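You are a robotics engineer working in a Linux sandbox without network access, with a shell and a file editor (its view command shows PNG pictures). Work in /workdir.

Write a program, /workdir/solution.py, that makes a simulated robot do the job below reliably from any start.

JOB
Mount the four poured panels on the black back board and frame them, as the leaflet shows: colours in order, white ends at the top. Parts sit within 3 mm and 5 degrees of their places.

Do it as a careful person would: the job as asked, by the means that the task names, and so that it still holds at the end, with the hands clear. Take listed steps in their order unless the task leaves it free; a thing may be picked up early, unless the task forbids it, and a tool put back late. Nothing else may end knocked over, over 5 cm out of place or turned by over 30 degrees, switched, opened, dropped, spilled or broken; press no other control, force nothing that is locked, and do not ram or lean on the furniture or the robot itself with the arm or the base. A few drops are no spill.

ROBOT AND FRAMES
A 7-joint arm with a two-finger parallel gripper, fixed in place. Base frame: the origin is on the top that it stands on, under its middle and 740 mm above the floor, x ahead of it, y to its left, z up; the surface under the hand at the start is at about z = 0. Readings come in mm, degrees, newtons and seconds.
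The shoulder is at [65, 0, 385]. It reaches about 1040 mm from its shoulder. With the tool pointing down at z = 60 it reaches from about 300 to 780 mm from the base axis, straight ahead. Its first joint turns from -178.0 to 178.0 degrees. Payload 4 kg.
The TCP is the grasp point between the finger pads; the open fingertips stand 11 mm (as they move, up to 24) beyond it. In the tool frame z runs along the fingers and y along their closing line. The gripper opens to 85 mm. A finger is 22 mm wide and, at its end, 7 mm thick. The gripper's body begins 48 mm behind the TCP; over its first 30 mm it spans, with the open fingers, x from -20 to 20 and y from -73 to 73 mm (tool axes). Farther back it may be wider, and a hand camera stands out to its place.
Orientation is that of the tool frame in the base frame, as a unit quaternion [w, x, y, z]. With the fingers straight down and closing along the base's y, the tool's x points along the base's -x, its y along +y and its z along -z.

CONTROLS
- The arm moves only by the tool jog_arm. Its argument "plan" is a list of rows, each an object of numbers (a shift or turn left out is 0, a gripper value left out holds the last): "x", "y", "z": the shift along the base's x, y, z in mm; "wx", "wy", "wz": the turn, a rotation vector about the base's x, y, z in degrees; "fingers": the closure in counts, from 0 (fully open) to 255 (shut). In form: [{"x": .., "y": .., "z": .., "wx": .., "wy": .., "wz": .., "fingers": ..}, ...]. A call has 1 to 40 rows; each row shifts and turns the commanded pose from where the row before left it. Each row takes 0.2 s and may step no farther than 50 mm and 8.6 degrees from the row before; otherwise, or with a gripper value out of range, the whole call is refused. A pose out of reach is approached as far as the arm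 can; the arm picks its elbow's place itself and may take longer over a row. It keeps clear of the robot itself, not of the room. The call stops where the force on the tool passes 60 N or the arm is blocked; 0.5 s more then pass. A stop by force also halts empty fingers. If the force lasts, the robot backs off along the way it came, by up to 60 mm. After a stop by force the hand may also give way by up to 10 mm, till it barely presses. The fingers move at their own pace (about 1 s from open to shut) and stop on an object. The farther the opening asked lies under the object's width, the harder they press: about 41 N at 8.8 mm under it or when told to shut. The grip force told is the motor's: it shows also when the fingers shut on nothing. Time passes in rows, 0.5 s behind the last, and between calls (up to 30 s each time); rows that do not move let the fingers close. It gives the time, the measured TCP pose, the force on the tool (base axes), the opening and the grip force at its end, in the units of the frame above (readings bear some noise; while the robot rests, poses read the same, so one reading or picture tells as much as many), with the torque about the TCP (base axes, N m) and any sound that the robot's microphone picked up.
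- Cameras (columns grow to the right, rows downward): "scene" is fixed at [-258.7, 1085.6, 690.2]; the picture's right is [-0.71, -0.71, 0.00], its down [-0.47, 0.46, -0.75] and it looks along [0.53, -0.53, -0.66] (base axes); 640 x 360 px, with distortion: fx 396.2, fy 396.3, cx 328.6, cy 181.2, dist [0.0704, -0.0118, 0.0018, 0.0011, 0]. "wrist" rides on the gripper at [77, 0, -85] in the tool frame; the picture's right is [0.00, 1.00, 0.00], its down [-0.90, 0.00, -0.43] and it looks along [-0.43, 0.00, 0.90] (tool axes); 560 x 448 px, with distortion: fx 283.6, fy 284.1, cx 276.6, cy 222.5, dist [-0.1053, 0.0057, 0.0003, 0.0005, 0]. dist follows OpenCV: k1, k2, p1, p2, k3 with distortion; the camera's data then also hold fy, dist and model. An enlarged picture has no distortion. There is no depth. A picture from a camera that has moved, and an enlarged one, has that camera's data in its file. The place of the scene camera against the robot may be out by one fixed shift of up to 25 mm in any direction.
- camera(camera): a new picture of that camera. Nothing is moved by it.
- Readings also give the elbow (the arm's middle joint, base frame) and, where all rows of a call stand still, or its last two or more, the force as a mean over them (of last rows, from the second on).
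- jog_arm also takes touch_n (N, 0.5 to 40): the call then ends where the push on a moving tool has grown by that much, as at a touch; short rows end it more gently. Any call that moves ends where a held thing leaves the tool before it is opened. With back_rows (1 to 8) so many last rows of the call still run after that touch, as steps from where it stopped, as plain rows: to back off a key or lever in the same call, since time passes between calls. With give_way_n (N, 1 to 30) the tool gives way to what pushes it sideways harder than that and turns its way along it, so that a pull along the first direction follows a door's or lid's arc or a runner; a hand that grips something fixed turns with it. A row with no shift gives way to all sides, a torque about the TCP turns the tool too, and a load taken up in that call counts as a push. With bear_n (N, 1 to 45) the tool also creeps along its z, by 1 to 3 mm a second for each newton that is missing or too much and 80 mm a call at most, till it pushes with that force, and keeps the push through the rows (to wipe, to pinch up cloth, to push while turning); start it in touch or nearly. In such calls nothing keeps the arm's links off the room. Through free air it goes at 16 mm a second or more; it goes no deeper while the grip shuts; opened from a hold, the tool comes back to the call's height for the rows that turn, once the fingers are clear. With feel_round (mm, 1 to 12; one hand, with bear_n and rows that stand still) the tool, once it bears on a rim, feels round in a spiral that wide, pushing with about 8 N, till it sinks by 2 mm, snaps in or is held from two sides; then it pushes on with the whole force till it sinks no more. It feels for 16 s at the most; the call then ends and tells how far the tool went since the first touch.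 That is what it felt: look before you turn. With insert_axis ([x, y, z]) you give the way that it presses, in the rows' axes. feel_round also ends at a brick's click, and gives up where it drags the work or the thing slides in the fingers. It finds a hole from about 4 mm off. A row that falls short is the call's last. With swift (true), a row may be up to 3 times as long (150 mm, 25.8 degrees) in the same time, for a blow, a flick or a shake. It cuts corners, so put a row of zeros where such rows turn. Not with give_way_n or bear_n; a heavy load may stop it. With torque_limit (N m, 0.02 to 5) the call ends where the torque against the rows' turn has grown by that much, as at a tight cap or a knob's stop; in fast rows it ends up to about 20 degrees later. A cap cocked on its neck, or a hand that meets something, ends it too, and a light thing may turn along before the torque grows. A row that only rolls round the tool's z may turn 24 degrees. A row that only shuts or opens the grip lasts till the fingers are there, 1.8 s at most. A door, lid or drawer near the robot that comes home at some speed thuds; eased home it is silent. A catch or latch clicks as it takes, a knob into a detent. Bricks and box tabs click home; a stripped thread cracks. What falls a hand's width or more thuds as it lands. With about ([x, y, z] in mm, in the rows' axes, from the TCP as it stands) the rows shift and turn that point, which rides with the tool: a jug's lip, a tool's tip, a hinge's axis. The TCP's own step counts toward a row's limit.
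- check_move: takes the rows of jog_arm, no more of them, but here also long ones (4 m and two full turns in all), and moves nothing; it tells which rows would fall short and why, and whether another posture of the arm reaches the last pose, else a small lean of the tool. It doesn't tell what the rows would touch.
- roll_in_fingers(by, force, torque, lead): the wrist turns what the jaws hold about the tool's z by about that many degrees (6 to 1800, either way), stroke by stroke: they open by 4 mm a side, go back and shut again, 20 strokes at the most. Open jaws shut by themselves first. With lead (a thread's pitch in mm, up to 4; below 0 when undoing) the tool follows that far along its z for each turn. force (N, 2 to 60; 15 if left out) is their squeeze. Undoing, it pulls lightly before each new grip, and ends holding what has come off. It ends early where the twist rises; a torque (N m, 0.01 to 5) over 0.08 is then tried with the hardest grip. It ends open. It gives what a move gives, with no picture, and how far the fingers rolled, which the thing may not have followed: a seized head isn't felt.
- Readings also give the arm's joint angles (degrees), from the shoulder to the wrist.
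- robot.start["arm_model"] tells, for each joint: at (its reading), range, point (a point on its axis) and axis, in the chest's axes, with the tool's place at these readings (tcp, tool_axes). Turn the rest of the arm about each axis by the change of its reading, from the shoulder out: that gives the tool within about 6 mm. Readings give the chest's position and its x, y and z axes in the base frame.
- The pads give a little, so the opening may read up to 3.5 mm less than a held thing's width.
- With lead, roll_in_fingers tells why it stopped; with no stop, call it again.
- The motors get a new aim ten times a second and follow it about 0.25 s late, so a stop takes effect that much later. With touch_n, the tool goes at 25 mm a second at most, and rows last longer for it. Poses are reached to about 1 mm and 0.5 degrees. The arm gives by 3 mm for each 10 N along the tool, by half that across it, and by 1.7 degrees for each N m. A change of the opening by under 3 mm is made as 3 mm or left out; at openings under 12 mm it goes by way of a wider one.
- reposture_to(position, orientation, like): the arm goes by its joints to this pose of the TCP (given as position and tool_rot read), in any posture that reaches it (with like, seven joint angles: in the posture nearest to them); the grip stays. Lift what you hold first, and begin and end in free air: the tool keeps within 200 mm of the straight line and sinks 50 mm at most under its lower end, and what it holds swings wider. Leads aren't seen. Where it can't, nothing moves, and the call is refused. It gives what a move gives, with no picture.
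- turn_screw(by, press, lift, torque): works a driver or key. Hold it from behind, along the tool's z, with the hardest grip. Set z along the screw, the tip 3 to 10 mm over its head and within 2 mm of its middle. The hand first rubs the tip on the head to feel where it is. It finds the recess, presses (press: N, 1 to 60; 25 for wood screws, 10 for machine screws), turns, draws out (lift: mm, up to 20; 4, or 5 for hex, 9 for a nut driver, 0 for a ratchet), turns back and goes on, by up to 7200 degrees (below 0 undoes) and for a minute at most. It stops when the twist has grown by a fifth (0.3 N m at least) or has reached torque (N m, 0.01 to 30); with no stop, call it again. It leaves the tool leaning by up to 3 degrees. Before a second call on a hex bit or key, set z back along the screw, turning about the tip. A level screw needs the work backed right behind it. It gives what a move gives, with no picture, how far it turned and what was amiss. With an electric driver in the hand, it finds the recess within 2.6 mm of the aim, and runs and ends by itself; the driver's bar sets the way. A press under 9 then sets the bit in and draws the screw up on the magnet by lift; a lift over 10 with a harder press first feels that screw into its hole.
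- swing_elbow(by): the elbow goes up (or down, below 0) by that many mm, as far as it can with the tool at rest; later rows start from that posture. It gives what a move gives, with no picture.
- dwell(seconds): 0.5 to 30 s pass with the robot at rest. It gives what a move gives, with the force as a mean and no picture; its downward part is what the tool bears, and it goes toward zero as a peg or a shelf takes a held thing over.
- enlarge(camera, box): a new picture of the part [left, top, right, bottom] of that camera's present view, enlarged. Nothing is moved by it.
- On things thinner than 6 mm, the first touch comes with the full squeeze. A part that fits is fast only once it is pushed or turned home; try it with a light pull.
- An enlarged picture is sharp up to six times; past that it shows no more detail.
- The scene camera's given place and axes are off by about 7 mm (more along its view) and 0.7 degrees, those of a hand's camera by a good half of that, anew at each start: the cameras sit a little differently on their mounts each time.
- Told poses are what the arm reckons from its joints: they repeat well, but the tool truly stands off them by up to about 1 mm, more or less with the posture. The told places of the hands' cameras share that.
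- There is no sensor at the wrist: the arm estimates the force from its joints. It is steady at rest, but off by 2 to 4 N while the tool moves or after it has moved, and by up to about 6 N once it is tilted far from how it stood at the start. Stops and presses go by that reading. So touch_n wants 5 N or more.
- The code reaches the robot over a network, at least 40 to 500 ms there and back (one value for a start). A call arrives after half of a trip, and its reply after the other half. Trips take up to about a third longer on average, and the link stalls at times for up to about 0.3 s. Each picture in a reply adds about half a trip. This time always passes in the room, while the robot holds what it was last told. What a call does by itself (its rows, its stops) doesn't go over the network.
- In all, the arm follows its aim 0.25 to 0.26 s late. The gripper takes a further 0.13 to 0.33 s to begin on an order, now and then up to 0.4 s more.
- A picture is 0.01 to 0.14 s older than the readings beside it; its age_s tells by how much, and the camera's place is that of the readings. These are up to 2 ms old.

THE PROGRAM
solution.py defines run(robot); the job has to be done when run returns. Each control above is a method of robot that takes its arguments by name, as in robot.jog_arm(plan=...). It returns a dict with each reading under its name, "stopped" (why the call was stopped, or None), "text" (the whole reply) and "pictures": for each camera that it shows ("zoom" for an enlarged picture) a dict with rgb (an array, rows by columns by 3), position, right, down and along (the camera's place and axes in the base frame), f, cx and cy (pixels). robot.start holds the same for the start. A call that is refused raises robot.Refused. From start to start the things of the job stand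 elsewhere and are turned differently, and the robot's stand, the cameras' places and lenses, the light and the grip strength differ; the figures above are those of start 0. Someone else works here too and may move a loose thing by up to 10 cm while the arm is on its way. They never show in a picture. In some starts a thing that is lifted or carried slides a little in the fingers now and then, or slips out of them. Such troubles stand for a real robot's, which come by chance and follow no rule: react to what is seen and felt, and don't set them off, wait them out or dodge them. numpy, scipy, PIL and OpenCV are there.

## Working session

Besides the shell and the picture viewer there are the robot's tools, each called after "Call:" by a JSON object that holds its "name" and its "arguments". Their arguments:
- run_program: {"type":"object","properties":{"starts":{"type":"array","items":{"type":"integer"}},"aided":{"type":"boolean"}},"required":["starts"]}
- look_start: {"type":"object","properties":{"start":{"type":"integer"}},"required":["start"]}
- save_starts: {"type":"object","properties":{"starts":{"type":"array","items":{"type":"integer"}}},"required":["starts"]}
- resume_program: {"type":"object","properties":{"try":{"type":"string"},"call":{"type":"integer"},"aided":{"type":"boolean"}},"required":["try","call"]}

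Start 0 reads:
clock: 0.0
position: [-19.2, 459.6, 314.7]
tool_rot: [0.0, 0.0, 1.0, 0.0]
force: [0.0, 0.0, 0.0]
ft_torque: [0.0, 0.0, 0.0]
width: 85.2
grasp_force: 0.0
joint angles: [94.2, 26.4, -8.1, 90.0, 4.0, 63.9, 76.8]
elbow: [51.9, 185.9, 762.2]
chest position: [-0.1, 0.0, 384.8]
chest axes: [[1.0, -0.0002, 0.0], [0.0002, 1.0, 0.0], [0.0, 0.0, 1.0]]
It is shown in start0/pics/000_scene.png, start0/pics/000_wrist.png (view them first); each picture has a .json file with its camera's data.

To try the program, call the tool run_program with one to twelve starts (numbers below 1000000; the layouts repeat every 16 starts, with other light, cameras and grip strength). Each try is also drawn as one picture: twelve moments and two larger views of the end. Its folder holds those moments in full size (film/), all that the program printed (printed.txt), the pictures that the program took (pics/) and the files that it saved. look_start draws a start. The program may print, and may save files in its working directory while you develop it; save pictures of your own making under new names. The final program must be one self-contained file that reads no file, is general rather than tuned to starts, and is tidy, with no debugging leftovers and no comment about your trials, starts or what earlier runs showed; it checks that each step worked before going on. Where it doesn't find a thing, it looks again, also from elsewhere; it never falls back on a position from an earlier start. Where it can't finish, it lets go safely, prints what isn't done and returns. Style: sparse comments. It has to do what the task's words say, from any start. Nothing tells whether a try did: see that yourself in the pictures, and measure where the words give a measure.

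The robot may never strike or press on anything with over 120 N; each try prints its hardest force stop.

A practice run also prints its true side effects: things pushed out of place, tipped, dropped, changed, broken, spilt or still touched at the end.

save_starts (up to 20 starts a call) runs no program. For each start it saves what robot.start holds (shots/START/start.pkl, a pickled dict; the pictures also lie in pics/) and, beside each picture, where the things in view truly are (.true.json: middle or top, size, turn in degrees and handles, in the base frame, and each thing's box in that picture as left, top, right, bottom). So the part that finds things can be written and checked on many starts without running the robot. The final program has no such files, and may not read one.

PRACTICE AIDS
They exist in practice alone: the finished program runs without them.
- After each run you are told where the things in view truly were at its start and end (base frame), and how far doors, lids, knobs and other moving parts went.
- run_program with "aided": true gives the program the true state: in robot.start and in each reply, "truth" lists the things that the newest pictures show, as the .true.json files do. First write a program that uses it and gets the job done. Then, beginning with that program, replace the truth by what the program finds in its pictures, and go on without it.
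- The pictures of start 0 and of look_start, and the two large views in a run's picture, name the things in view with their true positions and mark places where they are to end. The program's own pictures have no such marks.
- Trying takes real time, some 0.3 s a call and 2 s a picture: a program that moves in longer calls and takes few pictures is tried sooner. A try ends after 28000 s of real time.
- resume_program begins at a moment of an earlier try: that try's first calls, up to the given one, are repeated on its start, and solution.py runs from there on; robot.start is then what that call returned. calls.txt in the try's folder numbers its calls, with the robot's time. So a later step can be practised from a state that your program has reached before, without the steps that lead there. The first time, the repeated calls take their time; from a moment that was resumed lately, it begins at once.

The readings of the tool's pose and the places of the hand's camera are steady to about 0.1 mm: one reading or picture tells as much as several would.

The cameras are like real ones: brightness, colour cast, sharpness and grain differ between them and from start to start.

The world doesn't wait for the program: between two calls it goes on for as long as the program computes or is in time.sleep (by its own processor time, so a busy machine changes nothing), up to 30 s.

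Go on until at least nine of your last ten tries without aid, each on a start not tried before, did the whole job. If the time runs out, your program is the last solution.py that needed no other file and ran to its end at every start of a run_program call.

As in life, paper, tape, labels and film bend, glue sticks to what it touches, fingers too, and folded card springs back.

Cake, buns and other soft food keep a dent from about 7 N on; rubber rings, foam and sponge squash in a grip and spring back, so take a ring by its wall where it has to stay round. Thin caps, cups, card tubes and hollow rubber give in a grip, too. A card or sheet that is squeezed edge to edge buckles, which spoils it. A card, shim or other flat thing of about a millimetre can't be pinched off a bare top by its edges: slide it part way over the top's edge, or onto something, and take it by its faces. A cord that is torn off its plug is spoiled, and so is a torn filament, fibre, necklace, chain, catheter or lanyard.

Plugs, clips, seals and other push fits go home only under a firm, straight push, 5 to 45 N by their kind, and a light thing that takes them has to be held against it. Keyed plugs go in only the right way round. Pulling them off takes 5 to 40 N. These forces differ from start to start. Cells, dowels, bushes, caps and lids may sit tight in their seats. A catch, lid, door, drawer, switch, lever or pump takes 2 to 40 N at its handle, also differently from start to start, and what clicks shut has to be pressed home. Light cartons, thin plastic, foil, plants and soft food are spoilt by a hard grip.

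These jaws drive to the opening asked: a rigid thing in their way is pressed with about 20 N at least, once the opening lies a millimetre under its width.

```bash
cd /workdir; ls -laR . | head -50; cat start0/pics/*.json; nproc; free -g; python3 -c "import cv2, scipy, numpy; print(cv2.__version__, scipy.__version__, numpy.__version__)"
```

```text
.:
total 16
drwxr-xr-x  4 agent agent 4096 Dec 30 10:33 .
drwxr-xr-x 22 root  root  4096 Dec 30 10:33 ..
drwxr-xr-x  2 agent agent 4096 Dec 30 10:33 pics
drwxr-xr-x  3 agent agent 4096 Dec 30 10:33 start0

./pics:
total 8
drwxr-xr-x 2 agent agent 4096 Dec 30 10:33 .
drwxr-xr-x 4 agent agent 4096 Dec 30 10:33 ..

./start0:
total 12
drwxr-xr-x 3 agent agent 4096 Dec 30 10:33 .
drwxr-xr-x 4 agent agent 4096 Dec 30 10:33 ..
drwxr-xr-x 2 agent agent 4096 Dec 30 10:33 pics

./start0/pics:
total 740
drwxr-xr-x 2 agent agent   4096 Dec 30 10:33 .
drwxr-xr-x 3 agent agent   4096 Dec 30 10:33 ..
-rw-r--r-- 1 agent agent    274 Jan  1  1970 000_scene.json
-rw-r--r-- 1 agent agent 354626 Jan  1  1970 000_scene.png
-rw-r--r-- 1 agent agent    270 Jan  1  1970 000_wrist.json
-rw-r--r-- 1 agent agent 383003 Jan  1  1970 000_wrist.png
{"position": [-258.7, 1085.6, 690.2], "right": [-0.7055, -0.7087, 0.0], "down": [-0.4663, 0.4643, -0.753], "along": [0.5336, -0.5313, -0.658], "f": 396.2, "cx": 328.6, "cy": 181.2, "fy": 396.3, "dist": [0.0704, -0.0118, 0.0018, 0.0011, 0], "model": "radial", "age_s": 0.018}{"position": [-95.0, 459.6, 399.1], "right": [-0.0004, 1.0, 0.0002], "down": [0.9025, 0.0004, 0.4306], "along": [0.4306, 0.0005, -0.9025], "f": 283.6, "cx": 276.6, "cy": 222.5, "fy": 284.1, "dist": [-0.1053, 0.0057, 0.0003, 0.0005, 0], "model": "radial", "age_s": 0.025}2
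               total        used        free      shared  buff/cache   available
Mem:               3           0           3           0           0           3
Swap:              0           0           0
4.12.0 1.16.1 2.3.5
```

View /workdir/start0/pics/000_scene.png

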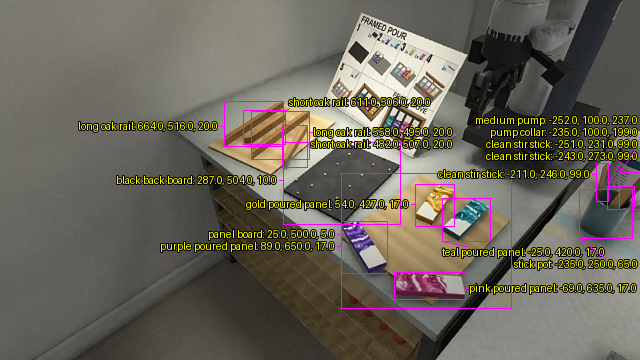

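View /workdir/start0/pics/000_wrist.png

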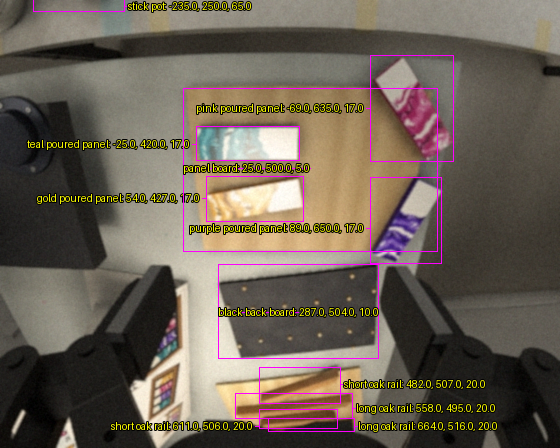

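Call:
{"name": "save_starts", "arguments": {"starts": [0,1,2,3,4,5,6,7,8,9,10,11,12,13,14,15]}}

```text
shots/0: start.pkl, pics/000_scene.true.json, pics/000_wrist.true.json
shots/1: start.pkl, pics/000_scene.true.json, pics/000_wrist.true.json
shots/2: start.pkl, pics/000_scene.true.json, pics/000_wrist.true.json
shots/3: start.pkl, pics/000_scene.true.json, pics/000_wrist.true.json
shots/4: start.pkl, pics/000_scene.true.json, pics/000_wrist.true.json
shots/5: start.pkl, pics/000_scene.true.json, pics/000_wrist.true.json
shots/6: start.pkl, pics/000_scene.true.json, pics/000_wrist.true.json
shots/7: start.pkl, pics/000_scene.true.json, pics/000_wrist.true.json
shots/8: start.pkl, pics/000_scene.true.json, pics/000_wrist.true.json
shots/9: start.pkl, pics/000_scene.true.json, pics/000_wrist.true.json
shots/10: start.pkl, pics/000_scene.true.json, pics/000_wrist.true.json
shots/11: start.pkl, pics/000_scene.true.json, pics/000_wrist.true.json
shots/12: start.pkl, pics/000_scene.true.json, pics/000_wrist.true.json
shots/13: start.pkl, pics/000_scene.true.json, pics/000_wrist.true.json
shots/14: start.pkl, pics/000_scene.true.json, pics/000_wrist.true.json
shots/15: start.pkl, pics/000_scene.true.json, pics/000_wrist.true.json
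```

Call:
{"name": "look_start", "arguments": {"start": 1}}

```text
clock: 0.0
position: [0.4, 460.0, 307.0]
tool_rot: [0.0, 0.001, 1.0, 0.0]
force: [0.0, 0.0, 0.0]
ft_torque: [0.0, 0.0, 0.0]
width: 85.1
grasp_force: 0.1
joint angles: [92.8, 26.5, -6.6, 91.3, 3.3, 62.4, 79.7]
elbow: [56.1, 187.1, 762.2]
chest position: [0.2, 0.0, 384.8]
chest axes: [[1.0, -0.0002, 0.0], [0.0002, 1.0, 0.0], [0.0, 0.0, 1.0]]
pictures: runs/002_start1/pics/000_scene.png, runs/002_start1/pics/000_wrist.png
```

```bash
cd /workdir; ls -R shots/0 runs; cat shots/0/pics/000_scene.true.json; echo; cat shots/0/pics/000_wrist.true.json; python3 -c "
import pickle
d=pickle.load(open('shots/0/start.pkl','rb'))
for k,v in d.items():
    if k!='pictures': print(k,':',v)
for k,v in d['pictures'].items():
    print(k,{a:(b if a!='rgb' else b.shape) for a,b in v.items()})
"
```

```text
runs:
002_start1

runs/002_start1:
pics

runs/002_start1/pics:
000_scene.json
000_scene.png
000_wrist.json
000_wrist.png

shots/0:
pics
start.pkl

shots/0/pics:
000_scene.json
000_scene.png
000_scene.true.json
000_wrist.json
000_wrist.png
000_wrist.true.json
{"time_s": 0.0, "things": [{"name": "black back board", "centre": [287.0, 504.0, 10.0], "size": [270.0, 190.0, 20.0], "yaw": -82.0, "tilt": 0, "foot_top_z": [0.0, 20.0], "box": [283, 142, 400, 224]}, {"name": "long oak rail", "centre": [664.0, 516.0, 20.0], "size": [268.0, 16.0, 22.0], "yaw": -79.0, "tilt": 0, "foot_top_z": [9.0, 31.0], "box": [224, 101, 283, 146]}, {"name": "long oak rail", "centre": [558.0, 495.0, 20.0], "size": [268.0, 16.0, 22.0], "yaw": -79.0, "tilt": 0, "foot_top_z": [9.0, 31.0], "box": [251, 111, 309, 159]}, {"name": "short oak rail", "centre": [611.0, 506.0, 20.0], "size": [188.0, 16.0, 22.0], "yaw": 101.0, "tilt": 0, "foot_top_z": [9.0, 31.0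], "box": [243, 110, 285, 144]}, {"name": "short oak rail", "centre": [482.0, 507.0, 20.0], "size": [188.0, 16.0, 22.0], "yaw": -61.0, "tilt": 0, "foot_top_z": [9.0, 31.0], "box": [282, 125, 307, 167]}, {"name": "teal poured panel", "centre": [-25.0, 420.0, 17.0], "size": [42.0, 130.0, 16.0], "yaw": 0.0, "tilt": 0, "foot_top_z": [9.0, 25.0], "box": [442, 198, 490, 241]}, {"name": "purple poured panel", "centre": [89.0, 650.0, 17.0], "size": [42.0, 130.0, 16.0], "yaw": 69.0, "tilt": 0, "foot_top_z": [9.0, 25.0], "box": [341, 221, 387, 273]}, {"name": "pink poured panel", "centre": [-69.0, 635.0, 17.0], "size": [42.0, 130.0, 16.0], "yaw": 131.0, "tilt": 0, "foot_top_z": [9.0, 25.0], "box": [394, 272, 465, 299]}, {"name": "gold poured panel", "centre": [54.0, 427.0, 17.0], "size": [42.0, 130.0, 16.0], "yaw": 10.0, "tilt": 0, "foot_top_z": [9.0, 25.0], "box": [415, 184, 454, 226]}, {"name": "panel board", "centre": [25.0, 500.0, 5.0], "size": [240.0, 320.0, 9.0], "yaw": 180.0, "tilt": 0, "foot_top_z": [0.0, 9.0], "box": [341, 173, 511, 308]}, {"name": "clean stir stick", "centre": [-211.0, 246.0, 99.0], "size": [18.0, 2.0, 150.0], "yaw": 80.0, "tilt": 13, "foot_top_z": [26.0, 173.0], "box": [596, 163, 608, 201]}, {"name": "clean stir stick", "centre": [-243.0, 273.0, 99.0], "size": [18.0, 2.0, 150.0], "yaw": -159.0, "tilt": 13, "foot_top_z": [26.0, 173.0], "box": [607, 186, 634, 209]}, {"name": "clean stir stick", "centre": [-251.0, 231.0, 99.0], "size": [18.0, 2.0, 150.0], "yaw": -42.0, "tilt": 13, "foot_top_z": [26.0, 173.0], "box": [619, 172, 652, 209]}, {"name": "stick pot", "centre": [-235.0, 250.0, 65.0], "size": [64.0, 64.0, 85.0], "yaw": -90.0, "tilt": 0, "foot_top_z": [22.0, 107.0], "box": [579, 189, 632, 238]}, {"name": "pump collar", "centre": [-235.0, 100.0, 199.0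], "size": [38.0, 38.0, 15.0], "yaw": -90.0, "tilt": 0, "foot_top_z": [191.0, 206.0], "box": [646, 125, 663, 141]}, {"name": "medium pump", "centre": [-252.0, 100.0, 237.0], "handles": [[-235.0, 100.0, 248.0]], "moves": "slides", "axis": [0.0, 0.0, -1.0], "now": -0.0, "shut_open": [0.0, 18.0], "box": [658, 111, 663, 131]}]}
{"time_s": 0.0, "things": [{"name": "black back board", "centre": [287.0, 504.0, 10.0], "size": [270.0, 190.0, 20.0], "yaw": -82.0, "tilt": 0, "foot_top_z": [0.0, 20.0], "box": [218, 264, 378, 358]}, {"name": "long oak rail", "centre": [664.0, 516.0, 20.0], "size": [268.0, 16.0, 22.0], "yaw": -79.0, "tilt": 0, "foot_top_z": [9.0, 31.0], "box": [268, 418, 354, 431]}, {"name": "long oak rail", "centre": [558.0, 495.0, 20.0], "size": [268.0, 16.0, 22.0], "yaw": -79.0, "tilt": 0, "foot_top_z": [9.0, 31.0], "box": [235, 393, 352, 418]}, {"name": "short oak rail", "centre": [611.0, 506.0, 20.0], "size": [188.0, 16.0, 22.0], "yaw": 101.0, "tilt": 0, "foot_top_z": [9.0, 31.0], "box": [259, 409, 337, 428]}, {"name": "short oak rail", "centre": [482.0, 507.0, 20.0], "size": [188.0, 16.0, 22.0], "yaw": -61.0, "tilt": 0, "foot_top_z": [9.0, 31.0], "box": [259, 367, 340, 403]}, {"name": "teal poured panel", "centre": [-25.0, 420.0, 17.0], "size": [42.0, 130.0, 16.0], "yaw": 0.0, "tilt": 0, "foot_top_z": [9.0, 25.0], "box": [196, 126, 299, 160]}, {"name": "purple poured panel", "centre": [89.0, 650.0, 17.0], "size": [42.0, 130.0, 16.0], "yaw": 69.0, "tilt": 0, "foot_top_z": [9.0, 25.0], "box": [370, 177, 441, 263]}, {"name": "pink poured panel", "centre": [-69.0, 635.0, 17.0], "size": [42.0, 130.0, 16.0], "yaw": 131.0, "tilt": 0, "foot_top_z": [9.0, 25.0], "box": [370, 55, 453, 161]}, {"name": "gold poured panel", "centre": [54.0, 427.0, 17.0], "size": [42.0, 130.0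, 16.0], "yaw": 10.0, "tilt": 0, "foot_top_z": [9.0, 25.0], "box": [206, 176, 303, 221]}, {"name": "panel board", "centre": [25.0, 500.0, 5.0], "size": [240.0, 320.0, 9.0], "yaw": 180.0, "tilt": 0, "foot_top_z": [0.0, 9.0], "box": [183, 88, 437, 251]}, {"name": "clean stir stick", "centre": [-211.0, 246.0, 99.0], "size": [18.0, 2.0, 150.0], "yaw": 80.0, "tilt": 13, "foot_top_z": [26.0, 173.0]}, {"name": "clean stir stick", "centre": [-243.0, 273.0, 99.0], "size": [18.0, 2.0, 150.0], "yaw": -159.0, "tilt": 13, "foot_top_z": [26.0, 173.0]}, {"name": "clean stir stick", "centre": [-251.0, 231.0, 99.0], "size": [18.0, 2.0, 150.0], "yaw": -42.0, "tilt": 13, "foot_top_z": [26.0, 173.0]}, {"name": "stick pot", "centre": [-235.0, 250.0, 65.0], "size": [64.0, 64.0, 85.0], "yaw": -90.0, "tilt": 0, "foot_top_z": [22.0, 107.0], "box": [33, -39, 124, 11]}, {"name": "pump collar", "centre": [-235.0, 100.0, 199.0], "size": [38.0, 38.0, 15.0], "yaw": -90.0, "tilt": 0, "foot_top_z": [191.0, 206.0]}, {"name": "medium pump", "centre": [-252.0, 100.0, 237.0], "handles": [[-235.0, 100.0, 248.0]], "moves": "slides", "axis": [0.0, 0.0, -1.0], "now": -0.0, "shut_open": [0.0, 18.0]}]}stopped : None
text : clock: 0.0
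position: [-19.2, 459.6, 314.7]
tool_rot: [0.0, 0.0, 1.0, 0.0]
force: [0.0, 0.0, 0.0]
ft_torque: [0.0, 0.0, 0.0]
width: 85.2
grasp_force: 0.0
joint angles: [94.2, 26.4, -8.1, 90.0, 4.0, 63.9, 76.8]
elbow: [51.9, 185.9, 762.2]
chest position: [-0.1, 0.0, 384.8]
chest axes: [[1.0, -0.0002, 0.0], [0.0002, 1.0, 0.0], [0.0, 0.0, 1.0]]
clock : 0.0
position : [-19.2, 459.6, 314.7]
tool_rot : [0.0, 0.0, 1.0, 0.0]
force : [0.0, 0.0, 0.0]
ft_torque : [0.0, 0.0, 0.0]
width : 85.2
grasp_force : 0.0
joint angles : [94.2, 26.4, -8.1, 90.0, 4.0, 63.9, 76.8]
elbow : [51.9, 185.9, 762.2]
chest position : [-0.1, 0.0, 384.8]
chest axes : [[1.0, -0.0002, 0.0], [0.0002, 1.0, 0.0], [0.0, 0.0, 1.0]]
arm_model : {'at': [94.22, 26.35, -8.07, 90.03, 3.98, 63.86, 76.77], 'range': [[-175.0, 175.0], [-126.0, 126.0], [-175.0, 175.0], [2.0, 145.0], [-175.0, 175.0], [-117.0, 117.0], [-175.0, 175.0]], 'point': [[60.0, 0.0, -128.3], [65.4, 0.4, 0.0], [64.9, 94.0, 188.6], [51.8, 185.9, 377.5], [2.7, 366.8, 286.2], [-19.2, 459.4, 239.6], [-19.4, 459.5, 72.1]], 'axis': [[0.0, 0.0, 1.0], [-0.9973, -0.0735, 0.0], [0.0326, -0.4427, -0.8961], [-0.9782, -0.1983, 0.0624], [0.2053, -0.8743, 0.4399], [-0.9735, -0.2286, -0.0001], [0.0001, -0.0007, 1.0]], 'slides': [False, False, False, False, False, False, False], 'tcp': [-19.4, 459.6, -69.9], 'tool_axes': [[-1.0, 0.0003, 0.0001], [0.0003, 1.0, 0.0007], [-0.0001, 0.0007, -1.0]]}
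scene {'position': array([-258.7, 1085.6,  690.2]), 'right': array([-0.7055, -0.7087,  0.    ]), 'down': array([-0.4663,  0.4643, -0.753 ]), 'along': array([ 0.5336, -0.5313, -0.658 ]), 'f': 396.2, 'cx': 328.6, 'cy': 181.2, 'fy': 396.3, 'dist': array([ 0.0704, -0.0118,  0.0018,  0.0011,  0.    ]), 'model': 'radial', 'age_s': 0.018, 'rgb': (360, 640, 3)}
wrist {'position': array([-95. , 459.6, 399.1]), 'right': array([-4.e-04,  1.e+00,  2.e-04]), 'down': array([9.025e-01, 4.000e-04, 4.306e-01]), 'along': array([ 4.306e-01,  5.000e-04, -9.025e-01]), 'f': 283.6, 'cx': 276.6, 'cy': 222.5, 'fy': 284.1, 'dist': array([-0.1053,  0.0057,  0.0003,  0.0005,  0.    ]), 'model': 'radial', 'age_s': 0.025, 'rgb': (448, 560, 3)}
```

View /workdir/runs/002_start1/pics/000_scene.png

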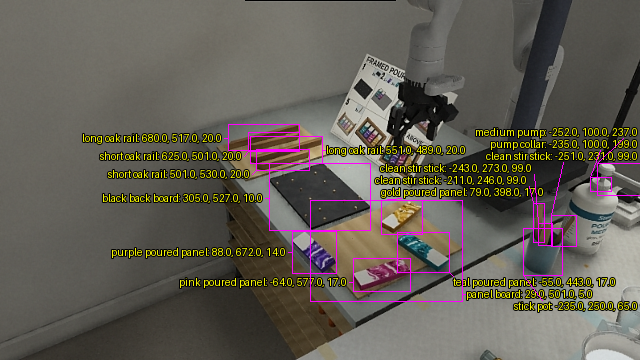

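View /workdir/runs/002_start1/pics/000_wrist.png

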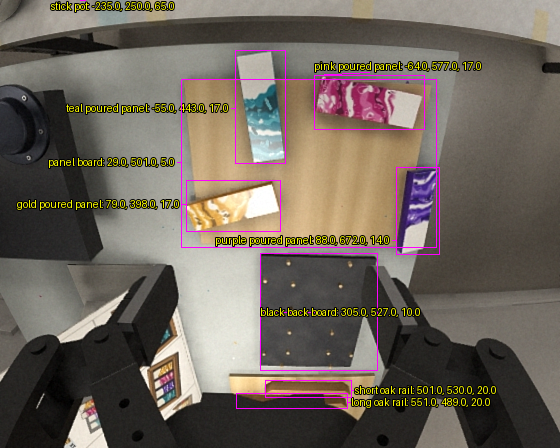

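```bash
cd /workdir; cat > tab.py <<'E'
import json,pickle
for s in range(16):
    d=pickle.load(open(f'shots/{s}/start.pkl','rb'))
    print('---',s,d['position'],d['joint angles'], d['pictures']['scene']['position'])
    T={}
    for c in ('scene','wrist'):
        for t in json.load(open(f'shots/{s}/pics/000_{c}.true.json'))['things']:
            if 'centre' in t: T[(t['name'],tuple(t['centre']))]=t
    for t in T.values():
        if any(k in t['name'] for k in('stick','pump')): continue
        print('  ',t['name'],t['centre'],t.get('size'),t.get('yaw'),t.get('tilt'))
E
python3 tab.py | sed 's/\.0//g'
python3 -c "
import pickle,numpy as np,cv2
for c,n in (('scene',3),('wrist',4)):
  ims=[pickle.load(open(f'shots/{s}/start.pkl','rb'))['pictures'][c]['rgb'] for s in range(16)]
  while len(ims)%n: ims.append(ims[0]*0)
  M=np.vstack([np.hstack(ims[i:i+n]) for i in range(0,len(ims),n)])
  cv2.imwrite(f'm_{c}.png',M[...,::-1])
"
```

```text
--- 0 [-19.2, 459.6, 314.7] [94.2, 26.4, -8.1, 90, 4, 63.9, 76.8] [-258.7 1085.6  690.2]
   black back board [287, 504, 10] [270, 190, 20] -82 0
   long oak rail [664, 516, 20] [268, 16, 22] -79 0
   long oak rail [558, 495, 20] [268, 16, 22] -79 0
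   short oak rail [611, 506, 20] [188, 16, 22] 101 0
   short oak rail [482, 507, 20] [188, 16, 22] -61 0
   teal poured panel [-25, 420, 17] [42, 130, 16] 0 0
   purple poured panel [89, 650, 17] [42, 130, 16] 69 0
   pink poured panel [-69, 635, 17] [42, 130, 16] 131 0
   gold poured panel [54, 427, 17] [42, 130, 16] 10 0
   panel board [25, 500, 5] [240, 320, 9] 180 0
--- 1 [0.4, 460, 307] [92.8, 26.5, -6.6, 91.3, 3.3, 62.4, 79.7] [-660.5 1128.7  813.1]
   black back board [305, 527, 10] [270, 190, 20] 178 0
   long oak rail [680, 517, 20] [268, 16, 22] -90 0
   long oak rail [551, 489, 20] [268, 16, 22] 89 0
   short oak rail [625, 501, 20] [188, 16, 22] 87 0
   short oak rail [501, 530, 20] [188, 16, 22] 88 0
   teal poured panel [-55, 443, 17] [42, 130, 16] 98 0
   purple poured panel [88, 672, 14] [42, 130, 16] -86 15
   pink poured panel [-64, 577, 17] [42, 130, 16] -8 0
   gold poured panel [79, 398, 17] [42, 130, 16] 15 0
   panel board [29, 501, 5] [240, 320, 9] 179 0
--- 2 [520.3, 157.4, 314] [-9.5, 37, -48.3, 85, 28.4, 70.8, 137.4] [397.1 955.  627.8]
   black back board [495, 123, 10] [270, 190, 20] 134 0
   long oak rail [802, -83, 20] [268, 16, 22] -136 0
   long oak rail [684, -48, 20] [268, 16, 22] -135 0
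   short oak rail [723, -86, 20] [188, 16, 22] 45 0
   short oak rail [646, -10, 20] [188, 16, 22] -135 0
   teal poured panel [187, 373, 17] [42, 130, 16] 165 0
   purple poured panel [455, 356, 17] [42, 130, 16] -64 0
   pink poured panel [324, 477, 17] [42, 130, 16] -32 0
   gold poured panel [310, 262, 17] [42, 130, 16] 59 0
   panel board [300, 336, 5] [240, 320, 9] 135 0
   rail board [704, -67, 5] [240, 320, 9] 135 0
   picture leaflet [356, -171, 133] [420, 193, 265] 139 0
--- 3 [467.7, 317.1, 302.9] [31.3, 33.6, -10.5, 80.2, 6, 66.9, 137.1] [873.5 876.6 796.4]
   black back board [405, 350, 10] [270, 190, 20] 166 0
   long oak rail [398, -15, 20] [268, 16, 22] 177 0
   long oak rail [383, 86, 20] [268, 16, 22] 178 0
   short oak rail [381, 32, 20] [188, 16, 22] -2 0
   short oak rail [389, 162, 20] [188, 16, 22] 159 0
   teal poured panel [320, 675, 17] [42, 130, 16] -90 0
   purple poured panel [480, 575, 17] [42, 130, 16] 90 0
   pink poured panel [520, 711, 17] [42, 130, 16] 32 0
   gold poured panel [320, 575, 17] [42, 130, 16] 90 0
   rail board [382, 59, 5] [240, 320, 9] 88 0
   picture leaflet [95, 371, 133] [420, 193, 265] 90 0
   panel board [400, 625, 5] [240, 320, 9] 90 0
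--- 4 [300.8, 306, 328] [46.5, 16, -6.5, 103, 2, 61.1, 126.2] [650.5 883.1 862. ]
   black back board [503, 280, 10] [270, 190, 20] -95 0
   long oak rail [500, -76, 20] [268, 16, 22] 180 0
   long oak rail [500, 32, 20] [268, 16, 22] 180 0
   short oak rail [500, -22, 20] [188, 16, 22] 0 0
   short oak rail [502, 94, 20] [188, 16, 22] -4 0
   teal poured panel [424, 657, 17] [42, 130, 16] -9 0
   purple poured panel [574, 513, 17] [42, 130, 16] 86 0
   pink poured panel [543, 611, 17] [42, 130, 16] 61 0
   gold poured panel [409, 504, 17] [42, 130, 16] -119 0
   picture leaflet [195, 328, 133] [420, 193, 265] 97 0
--- 5 [361.6, 405.6, 252.8] [47.5, 35.3, -9.3, 87.3, 6.3, 57.9, 121.5] [791.3 930.4 726.8]
   black back board [474, 213, 10] [270, 190, 20] -2 0
   long oak rail [500, -126, 20] [268, 16, 22] 180 0
   long oak rail [500, -18, 20] [268, 16, 22] 180 0
   short oak rail [500, -72, 20] [188, 16, 22] 0 0
   short oak rail [500, 58, 20] [188, 16, 22] 9 0
   teal poured panel [411, 567, 17] [42, 130, 16] -85 0
   purple poured panel [651, 464, 17] [42, 130, 16] -161 0
   pink poured panel [556, 596, 17] [42, 130, 16] 70 0
   gold poured panel [411, 405, 17] [42, 130, 16] -32 0
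   picture leaflet [196, 311, 133] [420, 193, 265] 93 0
   panel board [495, 524, 5] [240, 320, 9] 95 0
--- 6 [472.3, 88.1, 274.7] [-23.2, 34.1, -53.3, 101.3, 31, 60.7, 138.6] [229.7 777.8 818.7]
   black back board [492, 202, 10] [270, 190, 20] -148 0
   long oak rail [805, -27, 20] [268, 16, 22] -151 0
   long oak rail [671, 36, 20] [268, 16, 22] -132 0
   short oak rail [711, -1, 20] [188, 16, 22] 48 0
   short oak rail [631, 72, 20] [188, 16, 22] -132 0
   teal poured panel [166, 391, 17] [42, 130, 16] -14 0
   purple poured panel [444, 422, 17] [42, 130, 16] -33 0
   pink poured panel [312, 548, 17] [42, 130, 16] -22 0
   gold poured panel [292, 317, 17] [42, 130, 16] 141 0
   picture leaflet [367, -112, 133] [420, 193, 265] 146 0
   rail board [691, 17, 5] [240, 320, 9] 138 0
--- 7 [191.7, 507.6, 282.6] [73.9, 35.1, -2.4, 80.8, 1.5, 64.1, 103.5] [-299.5 1021.9  693.3]
   black back board [310, 470, 10] [270, 190, 20] 180 0
   long oak rail [671, 493, 20] [268, 16, 22] -91 0
   long oak rail [563, 496, 20] [268, 16, 22] -91 0
   short oak rail [621, 532, 20] [188, 16, 22] -102 0
   short oak rail [509, 497, 20] [188, 16, 22] -91 0
   teal poured panel [-73, 408, 17] [42, 130, 16] -3 0
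   purple poured panel [94, 570, 17] [42, 130, 16] -117 0
   pink poured panel [-89, 568, 17] [42, 130, 16] -22 0
   gold poured panel [75, 420, 17] [42, 130, 16] 180 0
   panel board [25, 500, 5] [240, 320, 9] 180 0
   picture leaflet [432, 207, 133] [420, 193, 265] 177 0
--- 8 [261.9, 501.4, 248.1] [70, 39.2, 3.5, 80.1, -2.5, 60.8, 113.9] [-345.7  959.1  697.3]
   black back board [311, 447, 10] [270, 190, 20] -175 0
   long oak rail [676, 500, 20] [268, 16, 22] -90 0
   long oak rail [568, 500, 20] [268, 16, 22] -90 0
   short oak rail [622, 500, 20] [188, 16, 22] 90 0
   short oak rail [496, 494, 20] [188, 16, 22] -90 0
   teal poured panel [-23, 419, 17] [42, 130, 16] 2 0
   purple poured panel [112, 636, 17] [42, 130, 16] 66 0
   pink poured panel [-44, 563, 17] [42, 130, 16] 108 0
   gold poured panel [47, 420, 17] [42, 130, 16] 5 0
   panel board [24, 501, 5] [240, 320, 9] -178 0
   picture leaflet [402, 203, 133] [420, 193, 265] 175 0
   rail board [595, 500, 5] [240, 320, 9] 180 0
--- 9 [326.8, 376.5, 249.2] [48.7, 30.6, -8.7, 96.8, 5.5, 53, 120.5] [ -79.9 1069.   832.7]
   black back board [303, 450, 10] [270, 190, 20] -177 0
   long oak rail [674, 491, 20] [268, 16, 22] -89 0
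   long oak rail [566, 490, 20] [268, 16, 22] -89 0
   short oak rail [620, 491, 20] [188, 16, 22] 91 0
   short oak rail [487, 457, 20] [188, 16, 22] -100 0
   teal poured panel [-2, 423, 17] [42, 130, 16] 15 0
   purple poured panel [129, 639, 17] [42, 130, 16] 103 0
   pink poured panel [-59, 618, 17] [42, 130, 16] 89 0
   gold poured panel [75, 420, 17] [42, 130, 16] 180 0
   picture leaflet [388, 176, 133] [420, 193, 265] 172 0
   rail board [593, 490, 5] [240, 320, 9] -179 0
   panel board [25, 500, 5] [240, 320, 9] 180 0
--- 10 [537.8, -75, 289] [18, 34.2, 43.5, 90.3, -25.1, 65.7, -148.8] [869.6 867.5 815.9]
   black back board [504, 290, 10] [270, 190, 20] 159 0
   long oak rail [543, -76, 20] [268, 16, 22] -167 0
   long oak rail [480, 39, 20] [268, 16, 22] -179 0
   short oak rail [493, -15, 20] [188, 16, 22] 1 0
   short oak rail [479, 93, 20] [188, 16, 22] -179 0
   teal poured panel [420, 625, 17] [42, 130, 16] -90 0
   purple poured panel [631, 506, 17] [42, 130, 16] 3 0
   pink poured panel [581, 660, 17] [42, 130, 16] 125 0
   gold poured panel [420, 525, 17] [42, 130, 16] 90 0
   rail board [480, 12, 5] [240, 320, 9] 91 0
--- 11 [165.4, 429, 336.5] [72.4, 21.9, -5.1, 92.6, 2.1, 65.6, 102] [719.9 884.1 816.8]
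   black back board [444, 294, 10] [270, 190, 20] 93 0
   long oak rail [449, -76, 20] [268, 16, 22] 178 0
   long oak rail [485, 30, 20] [268, 16, 22] -171 0
   short oak rail [450, -22, 20] [188, 16, 22] -2 0
   short oak rail [453, 86, 20] [188, 16, 22] 178 0
   teal poured panel [361, 640, 17] [42, 130, 16] 85 0
   purple poured panel [585, 513, 17] [42, 130, 16] 178 0
   pink poured panel [530, 686, 17] [42, 130, 16] -88 0
   gold poured panel [376, 496, 17] [42, 130, 16] -98 0
   picture leaflet [139, 413, 133] [420, 193, 265] 97 0
--- 12 [324, 436.3, 256.8] [53.7, 35.4, -8.2, 86.1, 5.5, 58.9, 116.8] [ 800.9 1394.7  790.3]
   black back board [370, 340, 10] [270, 190, 20] 90 0
   long oak rail [424, -22, 20] [268, 16, 22] 5 0
   long oak rail [404, 95, 20] [268, 16, 22] -180 0
   short oak rail [404, 41, 20] [188, 16, 22] 0 0
   short oak rail [445, 135, 20] [188, 16, 22] 0 0
   teal poured panel [302, 673, 17] [42, 130, 16] -85 0
   purple poured panel [538, 585, 17] [42, 130, 16] 7 0
   pink poured panel [489, 719, 17] [42, 130, 16] 109 0
   gold poured panel [326, 571, 17] [42, 130, 16] -161 0
   picture leaflet [93, 378, 133] [420, 193, 265] 92 0
   panel board [386, 630, 5] [240, 320, 9] 95 0
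--- 13 [165.2, 428.6, 330.2] [72.3, 22.3, -5.3, 93.2, 2.2, 64.7, 101.9] [-359.4  762.6  710.2]
   black back board [309, 471, 10] [270, 190, 20] -83 0
   long oak rail [675, 504, 20] [268, 16, 22] 100 0
   long oak rail [557, 512, 20] [268, 16, 22] -91 0
   short oak rail [611, 511, 20] [188, 16, 22] 89 0
   short oak rail [503, 513, 20] [188, 16, 22] -91 0
   teal poured panel [-50, 401, 17] [42, 130, 16] -3 0
   purple poured panel [124, 626, 17] [42, 130, 16] 170 0
   pink poured panel [6, 616, 17] [42, 130, 16] -154 0
   gold poured panel [97, 421, 17] [42, 130, 16] -176 0
   panel board [41, 497, 5] [240, 320, 9] -176 0
   picture leaflet [431, 172, 133] [420, 193, 265] -173 0
--- 14 [538, 76.3, 287.1] [-21.9, 40.8, -53.6, 88, 34.4, 68.9, 142.2] [461.3 773.4 841.6]
   black back board [518, 161, 10] [270, 190, 20] -159 0
   long oak rail [761, -124, 20] [268, 16, 22] -135 0
   long oak rail [684, -48, 20] [268, 16, 22] -135 0
   short oak rail [701, -120, 20] [188, 16, 22] 48 0
   short oak rail [677, 56, 20] [188, 16, 22] 58 0
   teal poured panel [191, 314, 17] [42, 130, 16] -48 0
   purple poured panel [417, 342, 17] [42, 130, 16] -39 0
   pink poured panel [329, 478, 17] [42, 130, 16] 132 0
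   gold poured panel [265, 221, 17] [42, 130, 16] 135 0
   picture leaflet [376, -131, 133] [420, 193, 265] 134 0
   rail board [704, -67, 5] [240, 320, 9] 135 0
--- 15 [495.4, 306.9, 262] [24.9, 38.8, -17.7, 80.2, 12.4, 62.9, 135.4] [1148.8  947.4 1014.8]
   black back board [395, 277, 10] [270, 190, 20] 179 0
   long oak rail [400, -76, 20] [268, 16, 22] 180 0
   long oak rail [400, 32, 20] [268, 16, 22] 180 0
   short oak rail [400, -22, 20] [188, 16, 22] 0 0
   short oak rail [363, 111, 20] [188, 16, 22] 19 0
   teal poured panel [309, 602, 17] [42, 130, 16] -84 0
   purple poured panel [540, 529, 17] [42, 130, 16] -4 0
   pink poured panel [468, 652, 17] [42, 130, 16] 83 0
   gold poured panel [298, 478, 17] [42, 130, 16] -91 0
   panel board [394, 561, 5] [240, 320, 9] 96 0
   rail board [400, 5, 5] [240, 320, 9] 90 0
   picture leaflet [104, 379, 133] [420, 193, 265] 90 0
```

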